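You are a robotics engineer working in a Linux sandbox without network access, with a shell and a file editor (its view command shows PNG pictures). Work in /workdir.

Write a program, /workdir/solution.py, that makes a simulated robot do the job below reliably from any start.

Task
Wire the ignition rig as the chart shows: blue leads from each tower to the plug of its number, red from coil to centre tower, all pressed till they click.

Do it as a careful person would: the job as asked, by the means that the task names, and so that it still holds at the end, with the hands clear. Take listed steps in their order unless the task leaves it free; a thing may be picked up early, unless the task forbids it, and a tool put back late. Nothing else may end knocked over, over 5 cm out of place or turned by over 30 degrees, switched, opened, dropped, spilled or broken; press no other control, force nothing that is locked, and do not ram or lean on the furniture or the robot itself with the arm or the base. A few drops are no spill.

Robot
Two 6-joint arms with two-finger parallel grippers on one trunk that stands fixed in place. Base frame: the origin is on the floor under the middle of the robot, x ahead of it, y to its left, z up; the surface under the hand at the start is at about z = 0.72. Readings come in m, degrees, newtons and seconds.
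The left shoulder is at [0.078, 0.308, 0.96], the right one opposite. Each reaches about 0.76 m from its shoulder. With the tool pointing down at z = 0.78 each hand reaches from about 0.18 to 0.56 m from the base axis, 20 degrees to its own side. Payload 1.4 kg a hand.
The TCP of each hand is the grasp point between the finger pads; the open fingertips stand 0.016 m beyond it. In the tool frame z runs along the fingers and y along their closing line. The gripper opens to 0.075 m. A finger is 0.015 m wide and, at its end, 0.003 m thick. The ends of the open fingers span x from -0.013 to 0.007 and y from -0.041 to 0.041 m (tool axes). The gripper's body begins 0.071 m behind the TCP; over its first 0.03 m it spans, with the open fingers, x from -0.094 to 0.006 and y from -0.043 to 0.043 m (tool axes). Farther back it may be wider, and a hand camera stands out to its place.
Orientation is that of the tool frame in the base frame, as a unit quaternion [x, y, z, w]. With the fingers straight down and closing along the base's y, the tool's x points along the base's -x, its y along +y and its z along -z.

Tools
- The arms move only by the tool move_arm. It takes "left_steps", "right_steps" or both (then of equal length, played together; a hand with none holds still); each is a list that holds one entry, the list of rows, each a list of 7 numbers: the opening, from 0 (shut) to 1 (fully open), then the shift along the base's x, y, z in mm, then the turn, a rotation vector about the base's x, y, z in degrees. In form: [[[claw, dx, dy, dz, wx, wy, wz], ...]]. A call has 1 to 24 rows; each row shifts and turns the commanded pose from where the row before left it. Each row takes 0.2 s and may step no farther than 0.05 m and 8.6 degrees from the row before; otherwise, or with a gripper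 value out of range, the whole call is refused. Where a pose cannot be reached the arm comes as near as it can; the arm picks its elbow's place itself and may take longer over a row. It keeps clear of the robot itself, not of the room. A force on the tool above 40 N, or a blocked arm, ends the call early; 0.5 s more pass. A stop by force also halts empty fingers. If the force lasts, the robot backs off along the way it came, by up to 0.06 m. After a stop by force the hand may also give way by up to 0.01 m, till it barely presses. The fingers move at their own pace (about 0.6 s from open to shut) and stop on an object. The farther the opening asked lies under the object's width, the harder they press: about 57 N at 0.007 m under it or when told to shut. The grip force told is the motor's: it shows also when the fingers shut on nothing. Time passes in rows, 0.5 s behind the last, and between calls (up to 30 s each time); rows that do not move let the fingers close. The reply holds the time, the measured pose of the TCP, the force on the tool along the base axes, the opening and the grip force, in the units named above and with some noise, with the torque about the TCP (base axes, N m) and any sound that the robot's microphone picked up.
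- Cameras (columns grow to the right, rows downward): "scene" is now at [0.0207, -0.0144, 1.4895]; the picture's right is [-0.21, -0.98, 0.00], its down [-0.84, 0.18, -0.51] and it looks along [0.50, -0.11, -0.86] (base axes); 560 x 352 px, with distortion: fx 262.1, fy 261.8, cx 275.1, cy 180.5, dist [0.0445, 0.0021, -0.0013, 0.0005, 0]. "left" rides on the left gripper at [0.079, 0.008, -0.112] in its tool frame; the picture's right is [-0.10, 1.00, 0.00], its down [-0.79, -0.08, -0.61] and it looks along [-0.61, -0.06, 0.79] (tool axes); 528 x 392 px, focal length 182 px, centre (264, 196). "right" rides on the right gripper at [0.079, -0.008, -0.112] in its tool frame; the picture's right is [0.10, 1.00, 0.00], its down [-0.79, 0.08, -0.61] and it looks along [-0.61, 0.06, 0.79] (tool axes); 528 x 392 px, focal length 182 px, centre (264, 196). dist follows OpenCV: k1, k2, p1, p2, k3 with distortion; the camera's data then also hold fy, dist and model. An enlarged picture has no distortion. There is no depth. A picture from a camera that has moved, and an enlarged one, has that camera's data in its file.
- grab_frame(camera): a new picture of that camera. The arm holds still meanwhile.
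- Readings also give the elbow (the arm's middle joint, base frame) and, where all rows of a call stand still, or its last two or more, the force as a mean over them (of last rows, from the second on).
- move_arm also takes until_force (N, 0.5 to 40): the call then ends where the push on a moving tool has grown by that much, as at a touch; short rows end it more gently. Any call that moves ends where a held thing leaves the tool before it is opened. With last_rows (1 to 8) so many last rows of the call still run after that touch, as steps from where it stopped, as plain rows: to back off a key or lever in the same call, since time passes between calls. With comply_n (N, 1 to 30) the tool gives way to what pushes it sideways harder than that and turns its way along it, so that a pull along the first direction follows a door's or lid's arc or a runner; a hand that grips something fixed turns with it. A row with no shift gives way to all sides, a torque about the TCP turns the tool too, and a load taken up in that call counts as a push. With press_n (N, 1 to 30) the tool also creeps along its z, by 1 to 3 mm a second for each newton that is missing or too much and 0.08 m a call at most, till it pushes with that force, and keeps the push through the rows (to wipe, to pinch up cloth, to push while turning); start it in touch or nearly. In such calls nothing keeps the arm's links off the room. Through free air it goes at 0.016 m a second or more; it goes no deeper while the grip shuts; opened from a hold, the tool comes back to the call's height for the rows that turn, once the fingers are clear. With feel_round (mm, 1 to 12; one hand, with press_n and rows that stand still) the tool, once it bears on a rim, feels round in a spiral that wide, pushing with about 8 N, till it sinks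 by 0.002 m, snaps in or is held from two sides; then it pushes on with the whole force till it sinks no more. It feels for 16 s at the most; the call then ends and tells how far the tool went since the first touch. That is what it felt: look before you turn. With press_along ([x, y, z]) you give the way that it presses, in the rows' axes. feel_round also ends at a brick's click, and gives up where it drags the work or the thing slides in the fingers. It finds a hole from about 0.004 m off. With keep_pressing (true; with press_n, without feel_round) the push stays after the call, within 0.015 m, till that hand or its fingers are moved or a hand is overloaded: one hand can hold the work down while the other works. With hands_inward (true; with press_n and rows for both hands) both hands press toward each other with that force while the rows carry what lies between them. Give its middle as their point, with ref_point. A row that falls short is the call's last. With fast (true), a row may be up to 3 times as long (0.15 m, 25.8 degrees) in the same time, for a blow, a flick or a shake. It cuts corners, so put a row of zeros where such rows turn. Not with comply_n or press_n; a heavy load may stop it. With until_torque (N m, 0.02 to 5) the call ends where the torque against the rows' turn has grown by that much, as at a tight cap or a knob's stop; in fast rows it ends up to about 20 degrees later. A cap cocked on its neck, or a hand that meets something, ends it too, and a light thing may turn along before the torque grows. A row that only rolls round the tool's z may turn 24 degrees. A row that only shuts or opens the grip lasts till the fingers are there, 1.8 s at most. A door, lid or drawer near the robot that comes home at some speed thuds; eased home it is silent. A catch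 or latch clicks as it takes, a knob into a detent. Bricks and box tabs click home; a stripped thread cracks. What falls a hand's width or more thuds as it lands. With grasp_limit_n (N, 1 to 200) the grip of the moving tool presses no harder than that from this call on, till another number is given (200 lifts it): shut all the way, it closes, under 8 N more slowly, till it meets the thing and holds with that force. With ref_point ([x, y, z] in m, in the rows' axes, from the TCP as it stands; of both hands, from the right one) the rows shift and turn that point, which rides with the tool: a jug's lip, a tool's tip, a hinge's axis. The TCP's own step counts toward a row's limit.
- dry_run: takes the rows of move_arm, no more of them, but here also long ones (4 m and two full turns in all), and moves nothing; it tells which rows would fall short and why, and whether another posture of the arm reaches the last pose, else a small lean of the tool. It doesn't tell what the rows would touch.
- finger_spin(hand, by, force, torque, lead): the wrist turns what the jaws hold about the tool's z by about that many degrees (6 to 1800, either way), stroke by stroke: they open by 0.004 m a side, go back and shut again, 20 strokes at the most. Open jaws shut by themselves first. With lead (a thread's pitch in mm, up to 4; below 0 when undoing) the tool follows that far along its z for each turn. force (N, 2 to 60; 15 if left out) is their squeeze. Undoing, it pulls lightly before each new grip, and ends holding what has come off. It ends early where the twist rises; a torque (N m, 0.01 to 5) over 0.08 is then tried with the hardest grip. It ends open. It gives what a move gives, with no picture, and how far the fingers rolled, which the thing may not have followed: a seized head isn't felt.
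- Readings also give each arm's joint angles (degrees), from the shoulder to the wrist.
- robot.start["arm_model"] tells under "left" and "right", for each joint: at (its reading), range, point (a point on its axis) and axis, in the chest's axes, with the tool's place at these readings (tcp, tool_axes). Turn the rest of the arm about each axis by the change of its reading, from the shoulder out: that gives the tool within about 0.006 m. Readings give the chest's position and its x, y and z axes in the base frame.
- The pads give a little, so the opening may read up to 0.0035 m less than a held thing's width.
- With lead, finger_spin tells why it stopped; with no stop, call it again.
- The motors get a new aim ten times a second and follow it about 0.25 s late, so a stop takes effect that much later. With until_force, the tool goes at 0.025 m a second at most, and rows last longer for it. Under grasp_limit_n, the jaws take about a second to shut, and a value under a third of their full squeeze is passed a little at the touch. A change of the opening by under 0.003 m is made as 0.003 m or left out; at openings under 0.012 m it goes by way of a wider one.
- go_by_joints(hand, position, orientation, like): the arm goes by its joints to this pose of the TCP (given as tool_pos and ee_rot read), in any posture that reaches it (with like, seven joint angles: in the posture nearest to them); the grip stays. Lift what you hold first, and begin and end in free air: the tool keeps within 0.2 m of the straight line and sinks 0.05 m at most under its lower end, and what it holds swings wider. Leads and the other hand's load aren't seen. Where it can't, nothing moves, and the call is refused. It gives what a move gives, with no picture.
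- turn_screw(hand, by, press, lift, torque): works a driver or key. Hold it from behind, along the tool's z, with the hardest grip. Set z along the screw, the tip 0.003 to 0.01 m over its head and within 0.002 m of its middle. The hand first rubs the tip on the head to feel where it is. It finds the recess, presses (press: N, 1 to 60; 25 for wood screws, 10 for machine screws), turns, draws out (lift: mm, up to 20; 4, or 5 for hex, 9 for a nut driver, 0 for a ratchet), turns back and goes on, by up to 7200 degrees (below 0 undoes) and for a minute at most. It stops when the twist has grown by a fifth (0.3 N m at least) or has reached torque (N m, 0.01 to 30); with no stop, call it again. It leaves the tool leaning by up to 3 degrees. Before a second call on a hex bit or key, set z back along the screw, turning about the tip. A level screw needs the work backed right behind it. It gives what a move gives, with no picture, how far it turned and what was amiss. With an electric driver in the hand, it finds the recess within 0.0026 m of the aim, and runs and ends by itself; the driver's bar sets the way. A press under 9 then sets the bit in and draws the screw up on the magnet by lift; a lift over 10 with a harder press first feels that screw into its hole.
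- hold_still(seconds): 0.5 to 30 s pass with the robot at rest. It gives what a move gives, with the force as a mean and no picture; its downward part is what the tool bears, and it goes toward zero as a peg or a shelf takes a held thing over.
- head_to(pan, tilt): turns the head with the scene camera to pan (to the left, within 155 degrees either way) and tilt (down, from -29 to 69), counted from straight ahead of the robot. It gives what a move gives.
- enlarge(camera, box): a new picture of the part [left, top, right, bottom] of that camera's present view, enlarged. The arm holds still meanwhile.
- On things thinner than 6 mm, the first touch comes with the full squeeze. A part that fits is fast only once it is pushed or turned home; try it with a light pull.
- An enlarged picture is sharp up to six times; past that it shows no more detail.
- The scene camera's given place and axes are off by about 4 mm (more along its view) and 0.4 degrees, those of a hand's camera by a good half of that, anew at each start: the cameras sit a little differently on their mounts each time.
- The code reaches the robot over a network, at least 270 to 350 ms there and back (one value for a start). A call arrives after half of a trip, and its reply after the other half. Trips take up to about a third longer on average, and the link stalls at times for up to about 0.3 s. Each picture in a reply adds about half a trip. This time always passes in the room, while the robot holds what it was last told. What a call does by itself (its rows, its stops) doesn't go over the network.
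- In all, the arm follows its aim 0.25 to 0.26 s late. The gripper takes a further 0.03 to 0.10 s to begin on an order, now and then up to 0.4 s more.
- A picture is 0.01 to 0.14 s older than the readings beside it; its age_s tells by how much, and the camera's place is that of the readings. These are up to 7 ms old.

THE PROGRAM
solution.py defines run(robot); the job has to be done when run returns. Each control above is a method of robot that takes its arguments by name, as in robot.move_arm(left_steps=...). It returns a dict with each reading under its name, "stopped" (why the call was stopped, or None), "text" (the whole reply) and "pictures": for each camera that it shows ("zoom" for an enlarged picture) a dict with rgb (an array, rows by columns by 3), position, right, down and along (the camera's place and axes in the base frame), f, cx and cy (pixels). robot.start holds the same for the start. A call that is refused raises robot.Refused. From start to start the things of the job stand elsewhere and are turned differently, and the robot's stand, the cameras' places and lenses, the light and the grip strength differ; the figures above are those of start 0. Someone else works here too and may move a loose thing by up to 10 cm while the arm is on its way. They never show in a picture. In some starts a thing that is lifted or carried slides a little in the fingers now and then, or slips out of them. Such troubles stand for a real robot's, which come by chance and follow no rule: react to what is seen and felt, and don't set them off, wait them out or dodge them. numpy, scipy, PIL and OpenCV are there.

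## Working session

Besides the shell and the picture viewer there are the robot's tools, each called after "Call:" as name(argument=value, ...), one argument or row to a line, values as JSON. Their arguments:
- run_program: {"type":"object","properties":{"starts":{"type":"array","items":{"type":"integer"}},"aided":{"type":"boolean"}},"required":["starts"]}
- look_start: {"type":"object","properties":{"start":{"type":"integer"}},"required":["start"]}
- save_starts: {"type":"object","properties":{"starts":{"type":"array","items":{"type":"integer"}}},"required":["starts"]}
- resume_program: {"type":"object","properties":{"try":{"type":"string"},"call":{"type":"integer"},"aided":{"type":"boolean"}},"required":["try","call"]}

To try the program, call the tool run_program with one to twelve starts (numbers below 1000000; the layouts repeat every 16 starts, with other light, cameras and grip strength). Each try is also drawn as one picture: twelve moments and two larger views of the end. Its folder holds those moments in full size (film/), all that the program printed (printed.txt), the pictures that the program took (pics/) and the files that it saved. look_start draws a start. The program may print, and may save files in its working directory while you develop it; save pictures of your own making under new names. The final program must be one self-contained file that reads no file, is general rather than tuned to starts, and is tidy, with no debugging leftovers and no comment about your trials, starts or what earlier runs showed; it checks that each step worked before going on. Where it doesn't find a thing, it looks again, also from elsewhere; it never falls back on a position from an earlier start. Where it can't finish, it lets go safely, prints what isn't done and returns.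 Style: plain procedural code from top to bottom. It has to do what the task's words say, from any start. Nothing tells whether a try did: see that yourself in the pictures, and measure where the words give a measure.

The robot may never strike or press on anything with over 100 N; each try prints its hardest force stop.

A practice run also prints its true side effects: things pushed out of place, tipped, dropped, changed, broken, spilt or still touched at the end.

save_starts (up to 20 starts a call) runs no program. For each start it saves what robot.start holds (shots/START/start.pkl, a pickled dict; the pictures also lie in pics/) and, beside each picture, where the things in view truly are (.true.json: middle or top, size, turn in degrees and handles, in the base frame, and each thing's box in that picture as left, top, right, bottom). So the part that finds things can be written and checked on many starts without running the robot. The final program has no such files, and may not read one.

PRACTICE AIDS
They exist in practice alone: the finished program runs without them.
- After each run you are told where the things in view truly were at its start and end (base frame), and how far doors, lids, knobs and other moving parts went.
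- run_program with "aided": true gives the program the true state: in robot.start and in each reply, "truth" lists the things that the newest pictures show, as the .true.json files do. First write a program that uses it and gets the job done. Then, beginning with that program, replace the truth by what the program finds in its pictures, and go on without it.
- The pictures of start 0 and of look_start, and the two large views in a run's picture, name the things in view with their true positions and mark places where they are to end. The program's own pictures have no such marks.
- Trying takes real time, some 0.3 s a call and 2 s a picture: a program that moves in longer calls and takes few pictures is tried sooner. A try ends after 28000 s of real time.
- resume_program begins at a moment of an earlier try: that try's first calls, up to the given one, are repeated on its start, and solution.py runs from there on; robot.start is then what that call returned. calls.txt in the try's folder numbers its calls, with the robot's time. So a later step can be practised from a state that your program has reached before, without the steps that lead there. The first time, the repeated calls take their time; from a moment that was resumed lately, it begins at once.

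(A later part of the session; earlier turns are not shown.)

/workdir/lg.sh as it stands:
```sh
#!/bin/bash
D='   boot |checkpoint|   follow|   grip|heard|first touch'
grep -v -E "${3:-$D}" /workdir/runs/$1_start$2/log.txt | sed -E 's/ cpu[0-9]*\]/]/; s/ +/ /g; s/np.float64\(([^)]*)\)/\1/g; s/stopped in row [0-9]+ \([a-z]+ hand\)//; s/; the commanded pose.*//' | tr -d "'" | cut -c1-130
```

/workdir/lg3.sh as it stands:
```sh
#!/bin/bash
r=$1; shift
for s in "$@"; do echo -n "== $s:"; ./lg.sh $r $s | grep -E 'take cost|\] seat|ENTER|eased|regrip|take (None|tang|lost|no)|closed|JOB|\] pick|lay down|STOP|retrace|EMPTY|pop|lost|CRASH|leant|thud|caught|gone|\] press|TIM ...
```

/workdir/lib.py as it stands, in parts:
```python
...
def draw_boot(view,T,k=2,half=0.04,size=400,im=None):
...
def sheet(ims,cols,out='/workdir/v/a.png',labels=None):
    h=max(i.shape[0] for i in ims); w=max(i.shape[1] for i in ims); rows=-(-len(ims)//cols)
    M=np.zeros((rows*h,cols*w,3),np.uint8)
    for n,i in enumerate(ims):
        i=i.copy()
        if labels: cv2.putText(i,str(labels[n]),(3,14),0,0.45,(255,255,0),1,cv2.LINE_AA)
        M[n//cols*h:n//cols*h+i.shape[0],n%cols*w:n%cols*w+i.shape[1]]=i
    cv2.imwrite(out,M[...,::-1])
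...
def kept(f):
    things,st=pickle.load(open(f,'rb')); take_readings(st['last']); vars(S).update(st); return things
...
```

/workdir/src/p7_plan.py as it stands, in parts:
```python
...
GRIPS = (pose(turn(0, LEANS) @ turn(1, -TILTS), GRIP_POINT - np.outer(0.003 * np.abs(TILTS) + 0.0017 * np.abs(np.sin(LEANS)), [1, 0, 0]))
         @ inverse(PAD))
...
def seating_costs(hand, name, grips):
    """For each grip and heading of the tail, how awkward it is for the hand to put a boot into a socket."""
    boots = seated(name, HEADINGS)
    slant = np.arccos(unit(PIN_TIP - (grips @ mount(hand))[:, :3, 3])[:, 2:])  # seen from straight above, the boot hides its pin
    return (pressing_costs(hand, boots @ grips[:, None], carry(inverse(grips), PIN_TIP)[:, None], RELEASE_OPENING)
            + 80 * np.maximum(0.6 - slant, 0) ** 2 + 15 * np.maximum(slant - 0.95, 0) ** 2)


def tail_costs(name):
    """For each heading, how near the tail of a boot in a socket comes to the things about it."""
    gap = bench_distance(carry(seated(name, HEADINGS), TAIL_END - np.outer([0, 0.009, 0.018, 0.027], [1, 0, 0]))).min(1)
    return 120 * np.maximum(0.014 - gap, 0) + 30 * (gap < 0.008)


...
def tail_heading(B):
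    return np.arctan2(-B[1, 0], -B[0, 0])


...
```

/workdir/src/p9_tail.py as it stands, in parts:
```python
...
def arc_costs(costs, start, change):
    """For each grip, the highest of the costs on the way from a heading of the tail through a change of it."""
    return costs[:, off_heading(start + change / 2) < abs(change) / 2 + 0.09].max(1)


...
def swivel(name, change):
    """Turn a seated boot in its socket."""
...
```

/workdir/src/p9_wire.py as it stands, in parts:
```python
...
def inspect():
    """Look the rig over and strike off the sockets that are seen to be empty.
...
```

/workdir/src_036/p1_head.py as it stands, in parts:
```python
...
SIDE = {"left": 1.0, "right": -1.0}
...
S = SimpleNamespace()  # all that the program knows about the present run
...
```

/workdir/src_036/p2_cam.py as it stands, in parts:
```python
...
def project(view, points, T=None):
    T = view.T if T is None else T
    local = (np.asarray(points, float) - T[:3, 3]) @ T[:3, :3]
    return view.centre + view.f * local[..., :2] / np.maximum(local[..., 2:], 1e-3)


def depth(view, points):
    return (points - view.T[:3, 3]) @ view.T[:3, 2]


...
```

```bash
cd /workdir && cat > src/e21.py <<'EOF'
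LIMIT = 800
_clear = clear_sockets
def clear_sockets():
    if len(S.plugged) == 2:
        inspect()
        for name in list(S.plugged):
            B = S.plugged.pop(name)
            costs = np.vstack([seating_costs(hand, name, GRIPS) for hand in SIDE]) + tail_costs(name)
            S.plugged[name] = B
            change = min(np.radians([-70, 70]), key=lambda c: arc_costs(costs, tail_heading(B), c).min())
            swivel(name, change)
            inspect()
    _clear()
EOF
./mk.sh src/p[1-9]_*.py src/dev_tail.py src/e21.py; python3 chk.py
```

```text
unused globals ['_', 'os', 'restore', 'savelog', 'sys']
S unset set() S unread set()
```

Call:
run_program(
  starts=[48,49,50,51,52,53,54,55,56,57,58,59],
)

```text
start 48: the program ran to its end; ended at 801 s after 418 calls; force stops 0; side effects: blue lead a is still touched; blue lead is still touched; picture: runs/037_start48/film.png
truly, at the start (base frame, m): blue ignition lead middle [0.459, 0.083, 0.751]; black boot middle [0.393, 0.079, 0.731], turned -73.0 degrees; black boot middle [0.549, 0.088, 0.727], turned -96.0 degrees; blue ignition lead middle [0.484, 0.154, 0.73]; black boot middle [0.384, 0.166, 0.728], turned 104.0 degrees; black boot middle [0.573, 0.143, 0.728], turned 17.0 degrees; blue ignition lead middle [0.533, 0.12, 0.747]; black boot middle [0.404, 0.13, 0.738], turned -51.0 degrees; black boot middle [0.674, 0.146, 0.73], turned 87.0 degrees; blue ignition lead middle [0.564, -0.359, 0.736]; black boot middle [0.403, -0.362, 0.728], turned -56.0 degrees; black boot middle [0.687, -0.31, 0.728], turned 87.0 degrees; blue ignition lead middle [0.527, -0.369, 0.736]; black boot middle [0.468, -0.448, 0.729], turned -61.0 degrees; black boot middle [0.587, -0.297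, 0.729], turned 138.0 degrees; blue ignition lead middle [0.534, -0.38, 0.732]
truly, at the end (base frame, m): blue ignition lead middle [0.457, 0.09, 0.741]; black boot middle [0.392, 0.082, 0.727], turned 127.0 degrees; black boot middle [0.549, 0.088, 0.728], turned -100.0 degrees; blue ignition lead middle [0.494, -0.209, 0.832]; black boot middle [0.507, -0.25, 0.792], turned -72.0 degrees; blue ignition lead middle [0.522, 0.126, 0.749]; black boot middle [0.395, 0.143, 0.735], turned -53.0 degrees; black boot middle [0.666, 0.134, 0.731], turned 94.0 degrees; blue ignition lead middle [0.564, -0.358, 0.735]; black boot middle [0.403, -0.36, 0.728], turned -57.0 degrees; black boot middle [0.688, -0.31, 0.729], turned 87.0 degrees; blue ignition lead middle [0.432, -0.334, 0.73]; black boot middle [0.35, -0.374, 0.729], turned -63.0 degrees; black boot middle [0.523, -0.301, 0.727], turned -77.0 degrees; blue ignition lead middle [0.466, 0.025, 1.108]; black boot middle [0.394, 0.074, 1.206], turned -168.0 degrees
plugged 2 time 800 calls 418

start 49: the program ran to its end; ended at 801 s after 445 calls; force stops 0; side effects: blue lead is still touched; picture: runs/037_start49/film.png
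truly, at the start (base frame, m): blue ignition lead middle [0.426, 0.066, 0.738]; black boot middle [0.273, 0.055, 0.746], turned -90.0 degrees; black boot middle [0.579, 0.055, 0.746], turned 90.0 degrees; blue ignition lead middle [0.515, 0.145, 0.74]; black boot middle [0.364, 0.112, 0.728], turned -160.0 degrees; black boot middle [0.633, 0.112, 0.728], turned 65.0 degrees; blue ignition lead middle [0.483, 0.061, 0.731]; black boot middle [0.387, 0.044, 0.729], turned -121.0 degrees; black boot middle [0.53, 0.014, 0.73], turned 45.0 degrees; blue ignition lead middle [0.496, -0.284, 0.725]; black boot middle [0.353, -0.352, 0.728], turned 9.0 degrees; black boot middle [0.601, -0.253, 0.728], turned -84.0 degrees; blue ignition lead middle [0.427, -0.456, 0.734]; black boot middle [0.309, -0.43, 0.728], turned -61.0 degrees; black boot middle [0.503, -0.376, 0.727], turned -62.0 degrees; blue ignition lead middle [0.395, -0.35, 0.729]
truly, at the end (base frame, m): blue ignition lead middle [0.426, 0.066, 0.738]; black boot middle [0.273, 0.055, 0.746], turned -90.0 degrees; black boot middle [0.579, 0.055, 0.746], turned 90.0 degrees; blue ignition lead middle [0.474, -0.214, 0.8]; black boot middle [0.452, -0.259, 0.794], turned -165.0 degrees; black boot middle [0.416, -0.148, 0.828], turned -47.0 degrees; blue ignition lead middle [0.483, 0.061, 0.731]; black boot middle [0.387, 0.044, 0.729], turned -126.0 degrees; black boot middle [0.53, 0.014, 0.73], turned 45.0 degrees; blue ignition lead middle [0.496, -0.284, 0.725]; black boot middle [0.353, -0.352, 0.728], turned 9.0 degrees; black boot middle [0.601, -0.253, 0.728], turned -84.0 degrees; blue ignition lead middle [0.424, -0.455, 0.75]; black boot middle [0.309, -0.429, 0.729], turned 120.0 degrees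; black boot middle [0.5, -0.376, 0.73], turned 112.0 degrees; blue ignition lead middle [0.395, -0.35, 0.729]
plugged 2 time 800 calls 445

start 50: the program ran to its end; ended at 806 s after 430 calls; force stops 1, the hardest at 42 N; side effects: none; picture: runs/037_start50/film.png
truly, at the start (base frame, m): blue ignition lead middle [0.44, 0.124, 0.744]; black boot middle [0.4, 0.114, 0.728], turned -177.0 degrees; black boot middle [0.554, 0.135, 0.728], turned -127.0 degrees; blue ignition lead middle [0.586, 0.158, 0.744]; black boot middle [0.423, 0.156, 0.74], turned -79.0 degrees; black boot middle [0.714, 0.188, 0.729], turned 78.0 degrees; blue ignition lead middle [0.505, 0.244, 0.726]; black boot middle [0.399, 0.197, 0.728], turned 132.0 degrees; black boot middle [0.65, 0.249, 0.728], turned -87.0 degrees; blue ignition lead middle [0.497, -0.323, 0.74]; black boot middle [0.402, -0.3, 0.728], turned 23.0 degrees; blue ignition lead middle [0.399, -0.328, 0.74]; black boot middle [0.342, -0.38, 0.728], turned 135.0 degrees; black boot middle [0.536, -0.32, 0.728], turned 149.0 degrees; blue ignition lead middle [0.391, -0.339, 0.727]; black boot middle [0.273, -0.384, 0.738], turned 112.0 degrees
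truly, at the end (base frame, m): blue ignition lead middle [0.427, 0.144, 0.752]; black boot middle [0.401, 0.123, 0.728], turned -158.0 degrees; black boot middle [0.512, 0.182, 0.733], turned 68.0 degrees; blue ignition lead middle [0.583, 0.171, 0.74]; black boot middle [0.424, 0.141, 0.728], turned -48.0 degrees; black boot middle [0.711, 0.199, 0.735], turned 106.0 degrees; blue ignition lead middle [0.504, 0.212, 0.725]; black boot middle [0.397, 0.163, 0.728], turned 116.0 degrees; black boot middle [0.646, 0.254, 0.728], turned 115.0 degrees; blue ignition lead middle [0.608, 0.109, 0.756]; black boot middle [0.558, 0.051, 0.74], turned 92.0 degrees; black boot middle [0.587, 0.152, 0.737], turned -97.0 degrees; blue ignition lead middle [0.533, -0.185, 0.816]; black boot middle [0.468, -0.102, 0.828], turned -83.0 degrees; black boot middle [0.506, -0.206, 0.792], turned -123.0 degrees; blue ignition lead middle [0.518, 0.196, 0.741]
plugged 2 time 805 calls 430

start 51: the program ran to its end; ended at 806 s after 397 calls; force stops 0; side effects: none; picture: runs/037_start51/film.png
truly, at the start (base frame, m): blue ignition lead middle [0.494, 0.113, 0.735]; black boot middle [0.358, 0.077, 0.728], turned -146.0 degrees; black boot middle [0.63, 0.076, 0.74], turned 24.0 degrees; blue ignition lead middle [0.407, 0.159, 0.735]; black boot middle [0.32, 0.146, 0.728], turned 58.0 degrees; black boot middle [0.507, 0.142, 0.728], turned 76.0 degrees; blue ignition lead middle [0.624, 0.065, 0.733]; black boot middle [0.586, -0.01, 0.727], turned 163.0 degrees; black boot middle [0.687, 0.193, 0.728], turned -89.0 degrees; blue ignition lead middle [0.452, -0.287, 0.727]; black boot middle [0.374, -0.286, 0.74], turned 90.0 degrees; black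 boot middle [0.546, -0.244, 0.729], turned -26.0 degrees; blue ignition lead middle [0.375, -0.345, 0.742]; black boot middle [0.312, -0.446, 0.729], turned 169.0 degrees; black boot middle [0.5, -0.321, 0.728], turned 164.0 degrees; blue ignition lead middle [0.302, -0.437, 0.733]
truly, at the end (base frame, m): blue ignition lead middle [0.494, 0.116, 0.734]; black boot middle [0.358, 0.081, 0.729], turned 83.0 degrees; black boot middle [0.631, 0.077, 0.74], turned 25.0 degrees; blue ignition lead middle [0.408, 0.162, 0.736]; black boot middle [0.322, 0.147, 0.729], turned 7.0 degrees; black boot middle [0.511, 0.149, 0.728], turned 82.0 degrees; blue ignition lead middle [0.624, 0.065, 0.733]; black boot middle [0.586, -0.01, 0.727], turned 164.0 degrees; black boot middle [0.687, 0.193, 0.728], turned -89.0 degrees; blue ignition lead middle [0.464, -0.164, 0.778]; black boot middle [0.416, -0.148, 0.828], turned -44.0 degrees; black boot middle [0.455, -0.248, 0.792], turned -50.0 degrees; blue ignition lead middle [0.403, 0.079, 0.738]; black boot middle [0.476, 0.043, 0.73], turned -108.0 degrees; black boot middle [0.474, 0.13, 0.733], turned 122.0 degrees; blue ignition lead middle [0.305, -0.44, 0.725]
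plugged 1 time 805 calls 397

start 52: the program ran to its end; ended at 801 s after 365 calls; force stops 0; side effects: blue lead b is still touched; picture: runs/037_start52/film.png
truly, at the start (base frame, m): blue ignition lead middle [0.286, 0.362, 0.736]; black boot middle [0.238, 0.328, 0.728], turned 99.0 degrees; black boot middle [0.324, 0.452, 0.728], turned -143.0 degrees; blue ignition lead middle [0.456, 0.395, 0.752]; black boot middle [0.347, 0.394, 0.728], turned 42.0 degrees; black boot middle [0.442, 0.382, 0.732], turned 32.0 degrees; blue ignition lead middle [0.256, 0.479, 0.727]; black boot middle [0.19, 0.334, 0.73], turned -44.0 degrees; black boot middle [0.316, 0.621, 0.735], turned -23.0 degrees; blue ignition lead middle [0.613, 0.167, 0.725]; black boot middle [0.53, 0.028, 0.729], turned 121.0 degrees; black boot middle [0.65, 0.277, 0.728], turned -23.0 degrees; blue ignition lead middle [0.581, 0.093, 0.726]; black boot middle [0.551, -0.015, 0.728], turned -168.0 degrees; black boot middle [0.617, 0.225, 0.729], turned -120.0 degrees; blue ignition lead middle [0.675, 0.017, 0.718]
truly, at the end (base frame, m): blue ignition lead middle [0.481, -0.025, 1.208]; black boot middle [0.503, -0.079, 1.156], turned 44.0 degrees; black boot middle [0.473, 0.025, 1.289], turned 8.0 degrees; blue ignition lead middle [0.49, 0.128, 0.802]; black boot middle [0.438, 0.212, 0.828], turned -146.0 degrees; black boot middle [0.535, 0.169, 0.792], turned -157.0 degrees; blue ignition lead middle [0.256, 0.479, 0.727]; black boot middle [0.19, 0.334, 0.73], turned -44.0 degrees; black boot middle [0.316, 0.621, 0.735], turned -23.0 degrees; blue ignition lead middle [0.613, 0.167, 0.725]; black boot middle [0.53, 0.028, 0.729], turned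 121.0 degrees; black boot middle [0.65, 0.277, 0.728], turned -23.0 degrees; blue ignition lead middle [0.581, 0.093, 0.726]; black boot middle [0.551, -0.015, 0.728], turned -168.0 degrees; black boot middle [0.617, 0.225, 0.729], turned -120.0 degrees; blue ignition lead middle [0.675, 0.017, 0.718]
plugged 2 time 801 calls 365

start 53: the program ran to its end; ended at 803 s after 432 calls; force stops 0; side effects: blue lead b is still touched; picture: runs/037_start53/film.png
truly, at the start (base frame, m): blue ignition lead middle [0.487, 0.116, 0.731]; black boot middle [0.4, 0.11, 0.731], turned -59.0 degrees; black boot middle [0.563, 0.138, 0.727], turned -66.0 degrees; blue ignition lead middle [0.442, 0.215, 0.738]; black boot middle [0.399, 0.155, 0.728], turned 167.0 degrees; black boot middle [0.55, 0.188, 0.728], turned 103.0 degrees; blue ignition lead middle [0.552, 0.24, 0.724]; black boot middle [0.384, 0.237, 0.728], turned -38.0 degrees; black boot middle [0.686, 0.276, 0.727], turned -101.0 degrees; blue ignition lead middle [0.601, -0.274, 0.725]; black boot middle [0.592, -0.146, 0.728], turned -18.0 degrees; black boot middle [0.612, -0.396, 0.728], turned 173.0 degrees; blue ignition lead middle [0.485, -0.301, 0.731]; black boot middle [0.39, -0.261, 0.73], turned 135.0 degrees; black boot middle [0.632, -0.307, 0.746], turned 92.0 degrees; blue ignition lead middle [0.454, -0.296, 0.731]
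truly, at the end (base frame, m): blue ignition lead middle [0.486, 0.119, 0.731]; black boot middle [0.398, 0.118, 0.732], turned -68.0 degrees; black boot middle [0.565, 0.139, 0.728], turned -69.0 degrees; blue ignition lead middle [0.442, 0.215, 0.738]; black boot middle [0.399, 0.155, 0.728], turned 167.0 degrees; black boot middle [0.55, 0.188, 0.728], turned 103.0 degrees; blue ignition lead middle [0.552, 0.24, 0.724]; black boot middle [0.384, 0.237, 0.728], turned -38.0 degrees; black boot middle [0.686, 0.276, 0.727], turned -101.0 degrees; blue ignition lead middle [0.601, -0.274, 0.725]; black boot middle [0.592, -0.146, 0.728], turned -18.0 degrees; black boot middle [0.612, -0.396, 0.728], turned 173.0 degrees; blue ignition lead middle [0.544, 0.114, 0.737]; black boot middle [0.626, 0.049, 0.729], turned -78.0 degrees; black boot middle [0.408, 0.167, 0.744], turned -109.0 degrees; blue ignition lead middle [0.52, -0.187, 0.795]
plugged 1 time 803 calls 432

start 54: the program ran to its end; ended at 803 s after 440 calls; force stops 0; side effects: blue lead b is still touched; blue lead is still touched; picture: runs/037_start54/film.png
truly, at the start (base frame, m): blue ignition lead middle [0.558, 0.054, 0.73]; black boot middle [0.455, 0.026, 0.728], turned 131.0 degrees; black boot middle [0.602, 0.051, 0.728], turned 89.0 degrees; blue ignition lead middle [0.64, 0.103, 0.739]; black boot middle [0.486, 0.076, 0.732], turned -65.0 degrees; black boot middle [0.758, 0.175, 0.73], turned 123.0 degrees; blue ignition lead middle [0.585, 0.104, 0.735]; black boot middle [0.451, 0.101, 0.728], turned 90.0 degrees; black boot middle [0.728, 0.09, 0.729], turned 14.0 degrees; blue ignition lead middle [0.539, -0.439, 0.742]; black boot middle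 [0.484, -0.443, 0.727], turned -142.0 degrees; black boot middle [0.604, -0.384, 0.727], turned -38.0 degrees; blue ignition lead middle [0.626, -0.376, 0.739]; black boot middle [0.466, -0.393, 0.728], turned -28.0 degrees; black boot middle [0.734, -0.384, 0.728], turned 56.0 degrees; blue ignition lead middle [0.649, -0.441, 0.732]
truly, at the end (base frame, m): blue ignition lead middle [0.558, 0.054, 0.73]; black boot middle [0.455, 0.026, 0.728], turned 131.0 degrees; black boot middle [0.602, 0.051, 0.728], turned 89.0 degrees; blue ignition lead middle [0.64, 0.103, 0.739]; black boot middle [0.486, 0.076, 0.732], turned -65.0 degrees; black boot middle [0.758, 0.175, 0.73], turned 123.0 degrees; blue ignition lead middle [0.585, 0.104, 0.735]; black boot middle [0.451, 0.101, 0.728], turned 90.0 degrees; black boot middle [0.728, 0.09, 0.729], turned 14.0 degrees; blue ignition lead middle [0.539, -0.439, 0.742]; black boot middle [0.484, -0.443, 0.727], turned -142.0 degrees; black boot middle [0.604, -0.384, 0.727], turned -38.0 degrees; blue ignition lead middle [0.566, -0.256, 0.849]; black boot middle [0.556, -0.298, 0.792], turned -52.0 degrees; black boot middle [0.516, -0.198, 0.834], turned -52.0 degrees; blue ignition lead middle [0.649, -0.441, 0.732]
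plugged 1 time 802 calls 440

start 55: the program ran to its end; ended at 814 s after 375 calls; force stops 0; side effects: blue lead is still touched; picture: runs/037_start55/film.png
truly, at the start (base frame, m): blue ignition lead middle [0.576, 0.05, 0.737]; black boot middle [0.46, 0.062, 0.728], turned 83.0 degrees; black boot middle [0.615, 0.093, 0.727], turned -31.0 degrees; blue ignition lead middle [0.625, 0.091, 0.736]; black boot middle [0.462, 0.102, 0.728], turned -63.0 degrees; black boot middle [0.736, 0.104, 0.73], turned 161.0 degrees; blue ignition lead middle [0.614, 0.15, 0.744]; black boot middle [0.453, 0.158, 0.74], turned -82.0 degrees; black boot middle [0.724, 0.173, 0.73], turned 100.0 degrees; blue ignition lead middle [0.56, -0.311, 0.725]; black boot middle [0.441, -0.352, 0.728], turned 100.0 degrees; black boot middle [0.702, -0.269, 0.728], turned -129.0 degrees; blue ignition lead middle [0.441, -0.382, 0.748]; black boot middle [0.293, -0.322, 0.72], turned 121.0 degrees; black boot middle [0.549, -0.442, 0.737], turned 114.0 degrees; blue ignition lead middle [0.616, -0.386, 0.736]
truly, at the end (base frame, m): blue ignition lead middle [0.576, 0.05, 0.737]; black boot middle [0.46, 0.062, 0.729], turned 82.0 degrees; black boot middle [0.617, 0.095, 0.728], turned -33.0 degrees; blue ignition lead middle [0.468, -0.019, 1.215]; black boot middle [0.456, 0.085, 1.127], turned 42.0 degrees; black boot middle [0.47, -0.105, 1.195], turned 1.0 degrees; blue ignition lead middle [0.614, 0.15, 0.744]; black boot middle [0.453, 0.158, 0.74], turned -82.0 degrees; black boot middle [0.724, 0.173, 0.73], turned 100.0 degrees; blue ignition lead middle [0.56, -0.311, 0.725]; black boot middle [0.441, -0.352, 0.728], turned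 100.0 degrees; blue ignition lead middle [0.552, -0.223, 0.828]; black boot middle [0.515, -0.148, 0.828], turned -35.0 degrees; black boot middle [0.552, -0.259, 0.792], turned -164.0 degrees; blue ignition lead middle [0.616, -0.386, 0.736]; black boot middle [0.461, -0.387, 0.727], turned -79.0 degrees
plugged 2 time 813 calls 375

start 56: the program ran to its end; ended at 802 s after 418 calls; force stops 0; side effects: blue lead b is still touched; picture: runs/037_start56/film.png
truly, at the start (base frame, m): blue ignition lead middle [0.477, 0.15, 0.736]; black boot middle [0.399, 0.115, 0.728], turned 168.0 degrees; black boot middle [0.557, 0.152, 0.728], turned 57.0 degrees; blue ignition lead middle [0.573, 0.189, 0.736]; black boot middle [0.413, 0.162, 0.728], turned 11.0 degrees; black boot middle [0.686, 0.164, 0.728], turned -145.0 degrees; blue ignition lead middle [0.535, 0.196, 0.738]; black boot middle [0.396, 0.157, 0.736], turned 4.0 degrees; black boot middle [0.663, 0.24, 0.73], turned 116.0 degrees; blue ignition lead middle [0.541, -0.295, 0.75]; black boot middle [0.454, -0.351, 0.728], turned -16.0 degrees; black boot middle [0.556, -0.273, 0.727], turned 12.0 degrees; blue ignition lead middle [0.554, -0.308, 0.736]; black boot middle [0.439, -0.302, 0.731], turned 114.0 degrees; black boot middle [0.695, -0.321, 0.735], turned 38.0 degrees; blue ignition lead middle [0.495, -0.38, 0.723]
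truly, at the end (base frame, m): blue ignition lead middle [0.477, 0.15, 0.736]; black boot middle [0.399, 0.115, 0.728], turned 168.0 degrees; black boot middle [0.557, 0.152, 0.728], turned 57.0 degrees; blue ignition lead middle [0.573, 0.189, 0.736]; black boot middle [0.413, 0.162, 0.728], turned 11.0 degrees; black boot middle [0.686, 0.164, 0.728], turned -145.0 degrees; blue ignition lead middle [0.535, 0.196, 0.738]; black boot middle [0.396, 0.157, 0.736], turned 4.0 degrees; black boot middle [0.663, 0.24, 0.73], turned 116.0 degrees; blue ignition lead middle [0.558, -0.143, 0.802]; black boot middle [0.507, -0.204, 0.792], turned -107.0 degrees; black boot middle [0.467, -0.099, 0.829], turned -55.0 degrees; blue ignition lead middle [0.466, 0.105, 1.123]; black boot middle [0.474, 0.104, 1.004], turned 64.0 degrees; black boot middle [0.45, 0.096, 1.261], turned 50.0 degrees; blue ignition lead middle [0.496, -0.381, 0.723]
plugged 2 time 802 calls 418

start 57: the program ran to its end; ended at 805 s after 443 calls; force stops 0; side effects: blue lead b is still touched; picture: runs/037_start57/film.png
truly, at the start (base frame, m): blue ignition lead middle [0.554, 0.066, 0.746]; black boot middle [0.548, 0.212, 0.736], turned -166.0 degrees; black boot middle [0.587, 0.04, 0.733], turned -79.0 degrees; blue ignition lead middle [0.574, 0.177, 0.733]; black boot middle [0.414, 0.201, 0.727], turned -69.0 degrees; black boot middle [0.689, 0.203, 0.728], turned 109.0 degrees; blue ignition lead middle [0.488, 0.25, 0.727]; black boot middle [0.383, 0.286, 0.728], turned 121.0 degrees; black boot middle [0.561, 0.276, 0.728], turned 44.0 degrees; blue ignition lead middle [0.509, -0.249, 0.754]; black boot middle [0.398, -0.249, 0.728], turned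 51.0 degrees; black boot middle [0.553, -0.234, 0.728], turned -123.0 degrees; blue ignition lead middle [0.469, -0.254, 0.735]; black boot middle [0.388, -0.293, 0.728], turned 133.0 degrees; black boot middle [0.595, -0.194, 0.728], turned 153.0 degrees; blue ignition lead middle [0.591, -0.265, 0.736]
truly, at the end (base frame, m): blue ignition lead middle [0.428, 0.04, 1.121]; black boot middle [0.471, 0.03, 0.984], turned 128.0 degrees; black boot middle [0.41, -0.014, 1.198], turned 151.0 degrees; blue ignition lead middle [0.574, 0.177, 0.733]; black boot middle [0.414, 0.201, 0.727], turned -69.0 degrees; black boot middle [0.689, 0.203, 0.728], turned 111.0 degrees; blue ignition lead middle [0.488, 0.25, 0.727]; black boot middle [0.383, 0.286, 0.728], turned 121.0 degrees; black boot middle [0.561, 0.276, 0.729], turned 47.0 degrees; blue ignition lead middle [0.558, -0.057, 0.824]; black boot middle [0.506, -0.148, 0.792], turned -52.0 degrees; black boot middle [0.467, -0.049, 0.828], turned -53.0 degrees; blue ignition lead middle [0.455, -0.226, 0.731]; black boot middle [0.372, -0.254, 0.727], turned 117.0 degrees; black boot middle [0.595, -0.192, 0.728], turned 140.0 degrees; blue ignition lead middle [0.591, -0.265, 0.736]
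plugged 2 time 804 calls 443

start 58: the program ran to its end; ended at 801 s after 375 calls; force stops 0; side effects: none; picture: runs/037_start58/film.png
truly, at the start (base frame, m): blue ignition lead middle [0.32, -0.003, 0.752]; black boot middle [0.249, -0.127, 0.735], turned -156.0 degrees; black boot middle [0.381, 0.104, 0.728], turned -37.0 degrees; blue ignition lead middle [0.505, 0.118, 0.738]; black boot middle [0.358, 0.11, 0.728], turned -155.0 degrees; black boot middle [0.629, 0.096, 0.728], turned -149.0 degrees; blue ignition lead middle [0.457, -0.029, 0.754]; black boot middle [0.37, 0.051, 0.735], turned -142.0 degrees; black boot middle [0.566, -0.105, 0.728], turned -133.0 degrees; blue ignition lead middle [0.535, -0.311, 0.741]; black boot middle [0.493, -0.417, 0.728], turned 149.0 degrees; black boot middle [0.586, -0.18, 0.729], turned 103.0 degrees; blue ignition lead middle [0.492, -0.342, 0.743]; black boot middle [0.373, -0.406, 0.736], turned -104.0 degrees; black boot middle [0.606, -0.252, 0.728], turned -106.0 degrees; blue ignition lead middle [0.499, -0.355, 0.743]
truly, at the end (base frame, m): blue ignition lead middle [0.393, 0.098, 0.762]; black boot middle [0.365, 0.068, 0.739], turned -141.0 degrees; black boot middle [0.483, 0.075, 0.732], turned 11.0 degrees; blue ignition lead middle [0.479, -0.208, 0.81]; black boot middle [0.415, -0.159, 0.828], turned -153.0 degrees; black boot middle [0.456, -0.249, 0.792], turned -66.0 degrees; blue ignition lead middle [0.526, 0.034, 0.741]; black boot middle [0.47, 0.067, 0.735], turned -161.0 degrees; black boot middle [0.572, 0.098, 0.76], turned -12.0 degrees; blue ignition lead middle [0.535, -0.311, 0.741]; black boot middle [0.493, -0.417, 0.728], turned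 149.0 degrees; black boot middle [0.586, -0.18, 0.729], turned 103.0 degrees; blue ignition lead middle [0.492, -0.342, 0.743]; black boot middle [0.373, -0.406, 0.736], turned -104.0 degrees; black boot middle [0.606, -0.252, 0.728], turned -106.0 degrees; blue ignition lead middle [0.499, -0.355, 0.743]
plugged 2 time 800 calls 375

start 59: the program ran to its end; ended at 801 s after 416 calls; force stops 0; side effects: blue lead a is still touched; blue lead b is still touched; picture: runs/037_start59/film.png
truly, at the start (base frame, m): blue ignition lead middle [0.692, -0.141, 0.726]; black boot middle [0.672, -0.261, 0.733], turned 16.0 degrees; black boot middle [0.615, -0.067, 0.729], turned -163.0 degrees; blue ignition lead middle [0.467, 0.172, 0.733]; black boot middle [0.375, 0.209, 0.729], turned -105.0 degrees; black boot middle [0.559, 0.173, 0.728], turned -99.0 degrees; blue ignition lead middle [0.589, 0.181, 0.743]; black boot middle [0.427, 0.164, 0.74], turned -75.0 degrees; black boot middle [0.711, 0.223, 0.729], turned 86.0 degrees; blue ignition lead middle [0.439, -0.334, 0.747]; black boot middle [0.43, -0.34, 0.727], turned -177.0 degrees; black boot middle [0.546, -0.292, 0.728], turned -117.0 degrees; blue ignition lead middle [0.305, -0.222, 0.755]; black boot middle [0.287, -0.236, 0.728], turned 67.0 degrees; black boot middle [0.393, -0.249, 0.738], turned 126.0 degrees; blue ignition lead middle [0.55, -0.382, 0.725]
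truly, at the end (base frame, m): blue ignition lead middle [0.692, -0.141, 0.726]; black boot middle [0.672, -0.261, 0.733], turned 16.0 degrees; black boot middle [0.615, -0.067, 0.729], turned -163.0 degrees; blue ignition lead middle [0.467, 0.172, 0.733]; black boot middle [0.375, 0.209, 0.729], turned -105.0 degrees; blue ignition lead middle [0.589, 0.181, 0.743]; black boot middle [0.427, 0.164, 0.74], turned -75.0 degrees; black boot middle [0.711, 0.223, 0.729], turned 86.0 degrees; blue ignition lead middle [0.476, -0.232, 0.885]; black boot middle [0.508, -0.121, 0.932], turned 168.0 degrees; black boot middle [0.428, -0.209, 0.805], turned -168.0 degrees; blue ignition lead middle [0.499, -0.159, 0.824]; black boot middle [0.464, -0.109, 0.83], turned -151.0 degrees; black boot middle [0.506, -0.2, 0.792], turned -71.0 degrees; blue ignition lead middle [0.55, -0.382, 0.725]; black boot middle [0.417, -0.403, 0.728], turned 67.0 degrees
plugged 2 time 800 calls 416
```

```bash
cd /workdir; for s in $(seq 48 59); do echo "== $s"; ./lg.sh 037 $s | grep -E 'SWIVEL|inspect|EMPTY|pop|CRASH|before' | cut -c1-170; done
```

```text
== 48
[256 504s] inspect [30, 300] [] {p1: -50, t1: 25}
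[274 525s] before [-0. 1. 2.] [0.0, 0.08, -0.06]
[275 530s] SWIVEL plug 1 right [-50. 70. 19.] None [-10. 0. 1.] [-0.01, 0.02, -0.17] 0.0104
[286 548s] inspect [240, 18] [] {t1: 25, p1: 18}
[302 566s] before [-9. -2. -0.] [-0.04, -0.11, 0.01]
[303 572s] SWIVEL tower 1 right [ 28. -70. -40.] None [ 5. -0. 6.] [-0.01, 0.08, 0.2] 0.0104
[314 589s] inspect [288, 258] [] {p1: 18, t1: -40}
[323 605s] inspect [24, 252] [] {p1: 18, t1: -40}
== 49
[354 651s] inspect [306, 288] [] {p1: -10, t1: -25}
[372 674s] before [-2. -0. -1.] [-0.11, -0.12, 0.02]
[373 679s] SWIVEL plug 1 right [ -8. -70. -77.] None [-7. -3. 2.] [0.05, -0.05, 0.1] 0.0101
[384 695s] inspect [306, 252] [] {t1: -25, p1: -72}
[404 720s] before [1. 1. 3.] [0.16, 0.08, -0.01]
[405 726s] SWIVEL tower 1 right [-24. 70. 44.] None [4. 3. 5.] [0.05, 0.22, -0.25] 0.0104
[416 744s] inspect [306, 252] [] {p1: -72, t1: 43}
[425 760s] inspect [102, 246] [] {p1: -77, t1: 43}
== 50
[354 693s] inspect [294, 300] [] {t1: -59, p1: 35}
[373 711s] before [4. 2. 4.] [-0.03, 0.09, -0.06]
[374 717s] SWIVEL tower 1 right [-61. 70. 9.] None [-10. -4. 0.] [-0.04, -0.08, -0.12] 0.0108
[386 735s] inspect [114, 228] [] {p1: 29, t1: 3}
[405 756s] before [-6. -1. 4.] [-0.02, -0.08, 0.0]
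[406 761s] SWIVEL plug 1 right [ 34. -70. -34.] None [-5. -2. 6.] [0.01, 0.12, 0.21] 0.0103
[417 779s] inspect [240, 54] [] {t1: 8, p1: -34}
[426 794s] inspect [300, 102] [] {t1: 8, p1: -34}
== 51
[396 798s] inspect [48, 180] [] {t1: 50, p1: 40}
== 52
[217 475s] inspect [306, 294] [] {t1: 10, p1: 0}
[227 490s] before [-3. 1. 2.] [-0.1, 0.1, 0.0]
[228 496s] SWIVEL tower 1 left [ 11. -70. -57.] None [ 3. -3. 6.] [0.08, 0.11, 0.15] 0.0106
[239 515s] inspect [126, 306] [plug 2] {p1: 0, t1: -57}
[255 535s] before [ 1. -1. 2.] [0.02, 0.08, 0.07]
[256 540s] SWIVEL plug 1 left [ -0. -70. -69.] None [ 3. -1. 5.] [0.01, 0.03, 0.26] 0.0102
[267 557s] inspect [306, 300] [] {t1: -57, p1: -63}
[276 574s] inspect [306, 300] [] {t1: -57, p1: -68}
== 53
== 54
== 55
[261 584s] inspect [282, 288] [] {p1: -14, t1: -5}
[280 608s] before [ 1. -1. 4.] [-0.02, -0.04, 0.01]
[281 614s] SWIVEL plug 1 right [ -7. -70. -75.] None [ 2. -2. 8.] [0.02, -0.03, 0.31] 0.0111
[292 630s] inspect [162, 30] [] {t1: -10, p1: -30}
[309 652s] before [-1. -0. -1.] [-0.05, -0.06, -0.01]
[310 658s] SWIVEL tower 1 right [-8. 70. 60.] None [6. 3. 1.] [-0.06, -0.06, -0.17] 0.0109
[321 673s] inspect [24, 306] [] {p1: -75, t1: 54}
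[330 690s] inspect [0, 192] [] {p1: -120, t1: 54}
== 56
[288 557s] inspect [300, 294] [] {t1: -30, p1: 50}
[304 578s] before [5. 2. 1.] [-0.06, 0.07, 0.05]
[305 584s] SWIVEL tower 1 right [-30. 70. 38.] None [-4. -3. 1.] [-0.04, -0.01, -0.24] 0.0109
[316 600s] inspect [120, 174] [] {p1: 50, t1: 32}
[330 618s] before [-4. -1. 3.] [-0.03, 0.0, 0.0]
[331 623s] SWIVEL plug 1 right [ 50. -70. -18.] None [-8. -3. 4.] [0.08, -0.06, 0.17] 0.0103
[342 642s] inspect [294, 294] [] {t1: 32, p1: -13}
[351 656s] inspect [288, 288] [] {t1: 32, p1: -13}
== 57
[298 524s] inspect [288, 288] [] {p1: -29, t1: -35}
[318 548s] before [4. 3. 1.] [-0.04, 0.04, -0.07]
[319 553s] SWIVEL plug 1 right [-28. 70. 40.] None [-4. -0. 3.] [0.06, 0.07, -0.24] 0.0101
[330 572s] inspect [270, 54] [] {t1: -29, p1: 40}
[347 595s] before [-9. -5. 1.] [-0.02, -0.08, -0.08]
[348 600s] SWIVEL tower 1 right [-32. 70. 37.] None [-1. 1. 2.] [-0.05, 0.0, -0.18] 0.0095
[359 617s] inspect [78, 90] [] {p1: 40, t1: 37}
[368 631s] inspect [192, 192] [] {p1: 40, t1: 37}
== 58
[228 467s] inspect [72, 306] [] {p1: -50, t1: 0}
[246 487s] before [-4. -1. 1.] [0.12, -0.12, 0.05]
[247 493s] SWIVEL plug 1 right [-47. 70. 22.] None [-8. 2. 0.] [0.0, 0.01, -0.17] 0.0101
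[258 511s] inspect [300, 42] [] {t1: 0, p1: 21}
[274 529s] before [1. 1. 2.] [-0.03, 0.07, -0.09]
[275 535s] SWIVEL tower 1 right [ -1. -70. -70.] None [-5. -3. 1.] [0.01, -0.09, 0.16] 0.0099
[286 552s] inspect [54, 186] [] {p1: 21, t1: -59}
[295 566s] inspect [30, 156] [] {p1: 21, t1: -64}
== 59
[255 516s] inspect [306, 0] [] {t1: 10, p1: -50}
[274 540s] before [ 4. 2. -1.] [-0.08, -0.01, 0.04]
[275 545s] SWIVEL tower 1 right [ 8. -70. -61.] None [-2. -3. 0.] [0.11, -0.02, 0.1] 0.0104
[286 562s] inspect [288, 288] [] {p1: -50, t1: -61}
[299 577s] before [3. 1. 1.] [0.01, 0.1, 0.01]
[300 582s] SWIVEL plug 1 right [-50. 70. 18.] None [2. 0. 3.] [-0.1, -0.01, -0.11] 0.0097
[312 602s] inspect [306, 156] [] {t1: -61, p1: 13}
[321 617s] inspect [216, 6] [] {t1: -61, p1: 13}
```

```bash
cd /workdir && ./lg3.sh 037 $(seq 48 59) | cut -c1-900
```

```text
== 48: @43 JOB1 @63 pick (L) t6.3g t0.3  OK t1.4  OK @142 RP1 -10,-50 3.2 l-30 ETeF p0.7 @176 LT1 -10,-50 3.0 l15 FAILFF @176 regrip L T 0.8 [ 15 -30 -0.] [40 20.] [-0.6 0.8 -0.2] closed 0.0061  @207 regripped [ 34 -27 -8.] 0.0104 @208 LT1 20,-50 4.2 l34 ETeF p1.7 u u u  u u u  @323 JOB2 @343 pick (R) tinf t0.0  OK t4.1g t2.1 closed 0.015 TIME
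== 49: @52 JOB1 @74 pick (L) t4.4g t0.2  OK t2.2g t0.0  OK @161 LT1 -20,-10 0.9 l31 EF FAILTF @203 LT1 40,40 3.0 l37 EF FAILTF @261 RP1 -20,-10 8.7 l2 ETeF p0.1 @295 regrip L T 0.6 [ 46 -29 -2.] [40 20.] [-0.9 0.4 -0.2] closed 0.0061  @327 regripped [ 45 -36 -3.] 0.0093 @328 LT1 -20,-10 6.8 l45 ETeT u u u  u u u  @425 JOB2 @445 pick (R) TIME
== 50: @51 JOB1 @72 pick (R) @82 take tangled lay lay @92 STOP  42 N @114 pick (L) @123 take tangled lay @154 pick (L) t0.7  OK t4.1  OK @220 LT1 -60,30 2.7 l-41 ETeF p0.6 @272 RP1 -60,30 1.9 l-41 ETeF p0.7 p0.1 u u u  u u u  @426 JOB2 TIME
== 51: @52 JOB1 @72 pick None @94 pick (R) lay @136 pick None @156 pick (R) tinf t1.9  OK t3.6  OK @235 LT1 0,-50 5.9 l39 EF FAILTF @302 LT1 50,40 9.6 l43 ETeT @320 regrip R T 0.9 [-84 -10 6.] [-10 20.] [-0.9 -0.4 -0.2] closed 0.0059  @350 regripped [-23 -21 3.] 0.0109 @351 RP1 50,40 1.6 l-23 ETeF p0.4 TIME
== 52: @53 JOB1 @73 pick (L) t5.3 t0.4  OK t0.0  OK @148 RT1 60,10 2.5 l-51 ETeT @167 LP1 60,10 1.2 l8 EF FAILTF @189 LP1 0,10 3.0 l1 ETeT u u u  u u u  @276 JOB2 @296 pick (L) t5.7 t5.7 t2.1  OK t9.5g TIME
== 53: @49 JOB1 @69 pick (R) t0.0  OK t11.8 lay @154 pick (R) t1.8  OK t4.1  OK @223 LT1 -60,40 5.7 l-30 @265 STOP : the arm was blocked EF FAILTF @285 LP1 -110,-20 9.1 l-38 ETeF p99.9 p99.9 p99.8 u u u  FAILTF @330 LT1 -90,-80 10.9 l-49 ETeT @348 regrip R T 1.0 [-82 11 -10.] [-10 20.] [-0.3 0.4 -0.9] closed 0.0063  @384 regripped [-21 -33 7.] 0.0104 @385 RP1 -90,-30 4.5 l-21 EF FAILTF @403 RP1 -90,30 6.4 l-19 EF FAILTF @424 RP1 -90,-40 10.6 l-24 TIME
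== 54: @48 JOB1 @72 pick (R) t6.0 t0.9  OK t4.3  OK @151 LT1 40,50 6.5 l49 ETeT @170 regrip R T 0.9 [ 81 -17 -13.] [10 20.] [-0.7 0.3 -0.6] closed 0.015 @190 STOP : the held thing L the tool closed 0.0 closed 0.0 closed 0.0 u u u  t6.0 t5.1  OK @339 RP1 40,50 7.8 l21 ETeF p0.4 @373 regrip L T 1.1 [122 -1 5.] [50 10.] [-1 0 -0.2] closed 0.0061  @406 regripped [ 64 -15 -7.] 0.0099 @407 LT1 40,50 4.2 l64 ET TIME
== 55: @53 JOB1 @74 pick (R) t4.0g t0.8 closed 0.01 OK t9.6g t8.4 t11.2g t8.1 t11.4g t8.2  OK @196 RP1 -10,-10 1.9 l-46 ETeF p0.6 @232 LT1 -10,-10 1.3 l44 ETeT u u u  u u u  @330 JOB2 @353 pick (L) t4.3g t3.7 TIME
== 56: @48 JOB1 @72 pick (R) t1.0  OK t0.5 closed 0.01 OK @142 RP1 -50,-10 1.9 l-41 FAILTT retrace 354 355 @146 RP1 -50,20 5.0 l-41 FAILTT retrace 529 530 @153 LT1 -50,50 8.3 l-29 ETeF p0.6 @211 regrip R T 0.8 [-42 -13 7.] [ 0 20.] [-0.5 -0.6 -0.6] closed 0.0061  @248 regripped [ 1 -28 -0.] 0.0103 @249 RP1 -50,50 4.5 l1 ETeT u u u  u u u  @351 JOB2 @372 pick (R) t0.2  OK TIME
== 57: @50 JOB1 @66 STOP  touch @68 pick (R) t1.6   OK t0.7  OK @147 RP1 -40,-20 2.3 l-41 ETeF p2.2 @243 LT1 -40,-20 1.7 l-48 ETeF p0.6 u u u  u u u  @368 JOB2 @389 pick (L) t2.2  OK t0.9 TIME
== 58: @51 JOB1 @74 pick (L) t1.3  OK t3.0g t1.1  OK @147 RP1 0,-50 3.0 l-56 ETeF p1.0 @182 LT1 0,-50 2.0 l47 ETeF p1.0 u u u  u u u  @295 JOB2 @316 pick (L) t3.2g t5.3g t10.8g @354 take tangled lay TIME
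== 59: @57 JOB1 @78 pick (R) t0.6  OK t3.0g t0.8  OK @153 LT1 0,-50 1.5 l39 ETeF p0.9 @187 RP1 0,-50 1.0 l-10 ETeF p0.2 u u u  u u u  @321 JOB2 @343 pick (R) t0.0  OK t0.4  OK @409 RP2 -100,-80 1.9 l-29 TIME
```

```bash
cd /workdir && ./lg.sh 037 49 | awk -F'[][ ]' '$2>=158 && $2<=262' | cut -c1-150; ./lg.sh 037 52 | awk -F'[][ ]' '$2>=165 && $2<=190' | cut -c1-150
```

```text
[158 357s] closed 0.0099
[160 357s] plan cost 0.9
[160 357s] take None
[160 357s] waits {left: 0.4, right: 0.2}
[161 363s] seat left tower 1 {left: -20.0, right: -10.0} cost 0.9 [ 31. -29. -7.]
[165 366s] hover [ 0.2 0. -0. ] [-9. 9. 1.] q3 65
[166 366s] pin [-0.7 1.5 22.9] read [-0.7 -0.3 21.7] 0.7 0.71
[168 368s] pin [-3.5 3.3 5. ] read [-3.7 2.7 5.3] 0.59 0.66
[170 370s] pin [ 1.8 -2.4 10. ] read [ 1.4 -1.8 9.6] 0.69 0.71
[172 372s] pin [-1.2 0.5 4.8] read [-1. 0.4 5.7] 0.63 0.66
[175 377s] land u -8.2 v -0.3 z -5.7 0.45 brass 1.0 [-3.2 3.8 -6.7] rim cover 0
[178 381s] pin [-7.4 6.9 0.1] read [-6.1 6.4 0.6] 0.43 0.66
[180 383s] pin [ 1.3 -2.6 13.4] read [ 0.3 -2. 12.7] 0.68 0.7
[182 385s] pin [-1.2 -0.2 7.7] read [-0.8 0.6 7.6] 0.67 0.65
[185 390s] land u -6.0 v -0.8 z -6.0 0.44 brass 1.0 [-0.1 1.8 -7.1] rim cover 0
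[188 394s] pin [-1.2 2.7 1. ] read [-1. 1.4 1.6] 0.54 0.6
[190 396s] pin [ 2.3 -0.6 5.3] read [ 1.8 -0. 6.4] 0.67 0.63
[193 402s] land u -38.8 v 13.9 z -17.0 0.46 brass 1.0 [ -7.2 23.3 -18.3] cover 5
[194 404s] COVERED
[194 404s] ENTER False
[195 406s] pull 0 -17.5 [ 7. -6. 0.] 0.0095
[196 407s] pull 4 -8.1 [ 2. -2. -0.] 0.0095
[197 408s] pull 8 18.8 [-6. 6. 0.] 0.0095
[202 412s] seat failed True False [array([-0., 0., 0.]), array([ 1., 0., -1.])]
[202 412s] waits {left: 0.4, right: 0.2}
[203 417s] seat left tower 1 {left: 40.0, right: 40.0} cost 3.0 [ 37. -31. -7.]
[206 420s] hover [0. 0.2 1.6] [ 5. -8. -0.] q3 83
[207 420s] pin [ 0.7 -0.6 21.8] read [ 1.1 -0.6 23.1] 0.7 0.81
[209 422s] pin [ 1.2 -0.7 13.5] read [ 0.7 -0.5 12.5] 0.71 0.77
[211 424s] pin [-0.6 -0. 6.7] read [-1.3 -0.5 6.8] 0.68 0.75
[214 429s] land u -5.5 v 0.1 z -4.0 0.47 brass 1.0 [-1.7 0.5 -5. ] rim cover 0
[217 433s] pin [-1.2 1.6 1.6] read [-0.8 1.2 2.9] 0.57 0.7
[220 438s] land u -37.0 v 20.2 z -16.8 0.66 brass 0.0 [-16.9 16.6 -18. ] cover 0
[223 443s] pin [-15.1 14.7 9.4] read [-16.8 14.7 9.7] 0.66 0.75
[225 445s] pin [-3.6 0.3 11.1] read [-1.3 1.6 9.9] 0.69 0.7
[227 447s] pin [-0.1 1.9 5.9] read [0.1 2. 6. ] 0.65 0.7
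[230 453s] land u -12.2 v 0.1 z -7.9 0.18 brass 1.0 [ 1.6 0.5 -7.9] rim cover 0
[233 457s] pin [2. 1. 1.4] read [2.2 0.7 1.9] 0.57 0.69
[236 462s] land u -42.6 v 27.9 z -21.6 0.63 brass 0.0 [-16.8 23.2 -23.6] cover 0
[239 467s] pin [-12.3 23.9 12.3] read [-14. 22.6 12.2] 0.67 0.59
[241 470s] pin [-0.1 1.7 7.3] read [-0.9 1.6 6.6] 0.66 0.64
[244 475s] land u -16.5 v 2.5 z -8.4 0.17 brass 1.0 [-1.2 2.2 -8.4] rim cover 0
[247 480s] pin [-1. 0.9 1.6] read [0.3 1.3 2.3] 0.58 0.64
[249 482s] pin [ 0.2 -0.1 3.7] read [1.6 0.8 4.3] 0.61 0.63
[252 487s] land u -49.4 v 27.8 z -23.5 0.16 brass 0.0 [-15.8 24.5 -23.5] cover 0
[255 492s] pin [-15.1 26.7 10.2] read [-16.3 25.6 9.1] 0.68 0.39
[255 492s] ENTER False
[256 494s] pull 0 11.5 [ 3. -4. -0.] 0.0089
[260 497s] seat failed True False [array([-1., 0., 0.]), array([ 1., 0., -0.])]
[260 497s] waits {left: 0.5, right: 0.2}
[261 503s] seat right plug 1 {left: -20.0, right: -10.0} cost 8.7 [ 2. -20. -4.]
[167 398s] seat left plug 1 {left: 60.0, right: 10.0} cost 1.2 [ 8. -21. -3.]
[171 402s] hover [ 0.2 -0.2 -0.1] [ 4. -0. 1.] q3 60
[172 402s] pin [-0.7 -0.8 23.7] read [-1. 0.4 22. ] 0.45 0.89
[174 404s] pin [-3.6 0.2 7. ] read [-3. -0.1 7.1] 0.22 -0.19
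[177 410s] land u -7.3 v 0.4 z -7.3 0.16 brass 0.0 [-1.1 -1. -7.3] cover 7
[178 412s] COVERED
[178 412s] ENTER False
[179 413s] pull 0 -8.4 [-1. 0. 4.] 0.0102
[180 414s] pull 4 -7.6 [11. -3. 2.] 0.0102
[181 416s] pull 8 -4.6 [-12. 4. -6.] 0.0102
[182 417s] pull 12 -0.2 [ 2. -0. -4.] 0.0102
[183 419s] pull 16 8.9 [ 5. -1. -3.] 0.0102
[184 420s] pull 20 21.2 [-0. 0. -3.] 0.0102
[188 423s] seat failed True False [array([-13., 4., -1.])]
[189 428s] seat left plug 1 {left: 0.0, right: 10.0} cost 3.0 [ 1. -19. -3.]
```

```bash
cd /workdir && cat t78.py; ls runs/037_start49/keep_0{17,18,19,21,22}*_pin.pkl | wc -l; cat > t99.py <<'EOF'
from lib import *
ims=[];lab=[]
for a in sys.argv[1:]:
    r,s,n=a.split(':')
    for n in n.split(','):
        v,B,found=kept(f'runs/{r}_start{s}/keep_{int(n):04d}_pin.pkl')
        im=draw_boot(v,B,half=0.035,size=300)
        c=project(v,B[:3,3]); k=300/(2*0.035*v.f/depth(v,B[:3,3])); u=(project(v,found)-c)*k+150
        cv2.circle(im,tuple(u.astype(int)),2,(255,0,0),-1)
        ims.append(im); lab.append(f'{s}:{n}')
sheet(ims,5,labels=lab)
EOF
python3 t99.py 037:49:172,175,178,185,193,211,214,217,220,230 037:52:172,174,177
```

```text
# landing pictures following a seat line: run:start:call[:k]
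from lib import *
import re
ims=[];lab=[]
for a in sys.argv[1:]:
    r,s,n=a.split(':'); d=f'runs/{r}_start{s}'; ns=[]
    for l in open(d+'/log.txt'):
        k=int(l[1:l.index(' ')])
        if k>int(n) and re.search(r'\] seat',l): break
        if k>int(n) and re.search(r'\]\s+(pin|land)',l): ns.append(k)
    for k in sorted({ns[0],ns[-1]}):
        view,B,found=kept(d+'/keep_%04d_pin.pkl'%k)
        im=view.rgb.copy(); c=project(view,found); cv2.circle(im,tuple(c.astype(int)),2,(255,255,0),-1)
        ims.append((255*(cv2.resize(im,(350,260))/255.)**0.7).astype(np.uint8)); lab.append(f'{r}:{s}:{k}')
sheet(ims,4,labels=lab)
17
```

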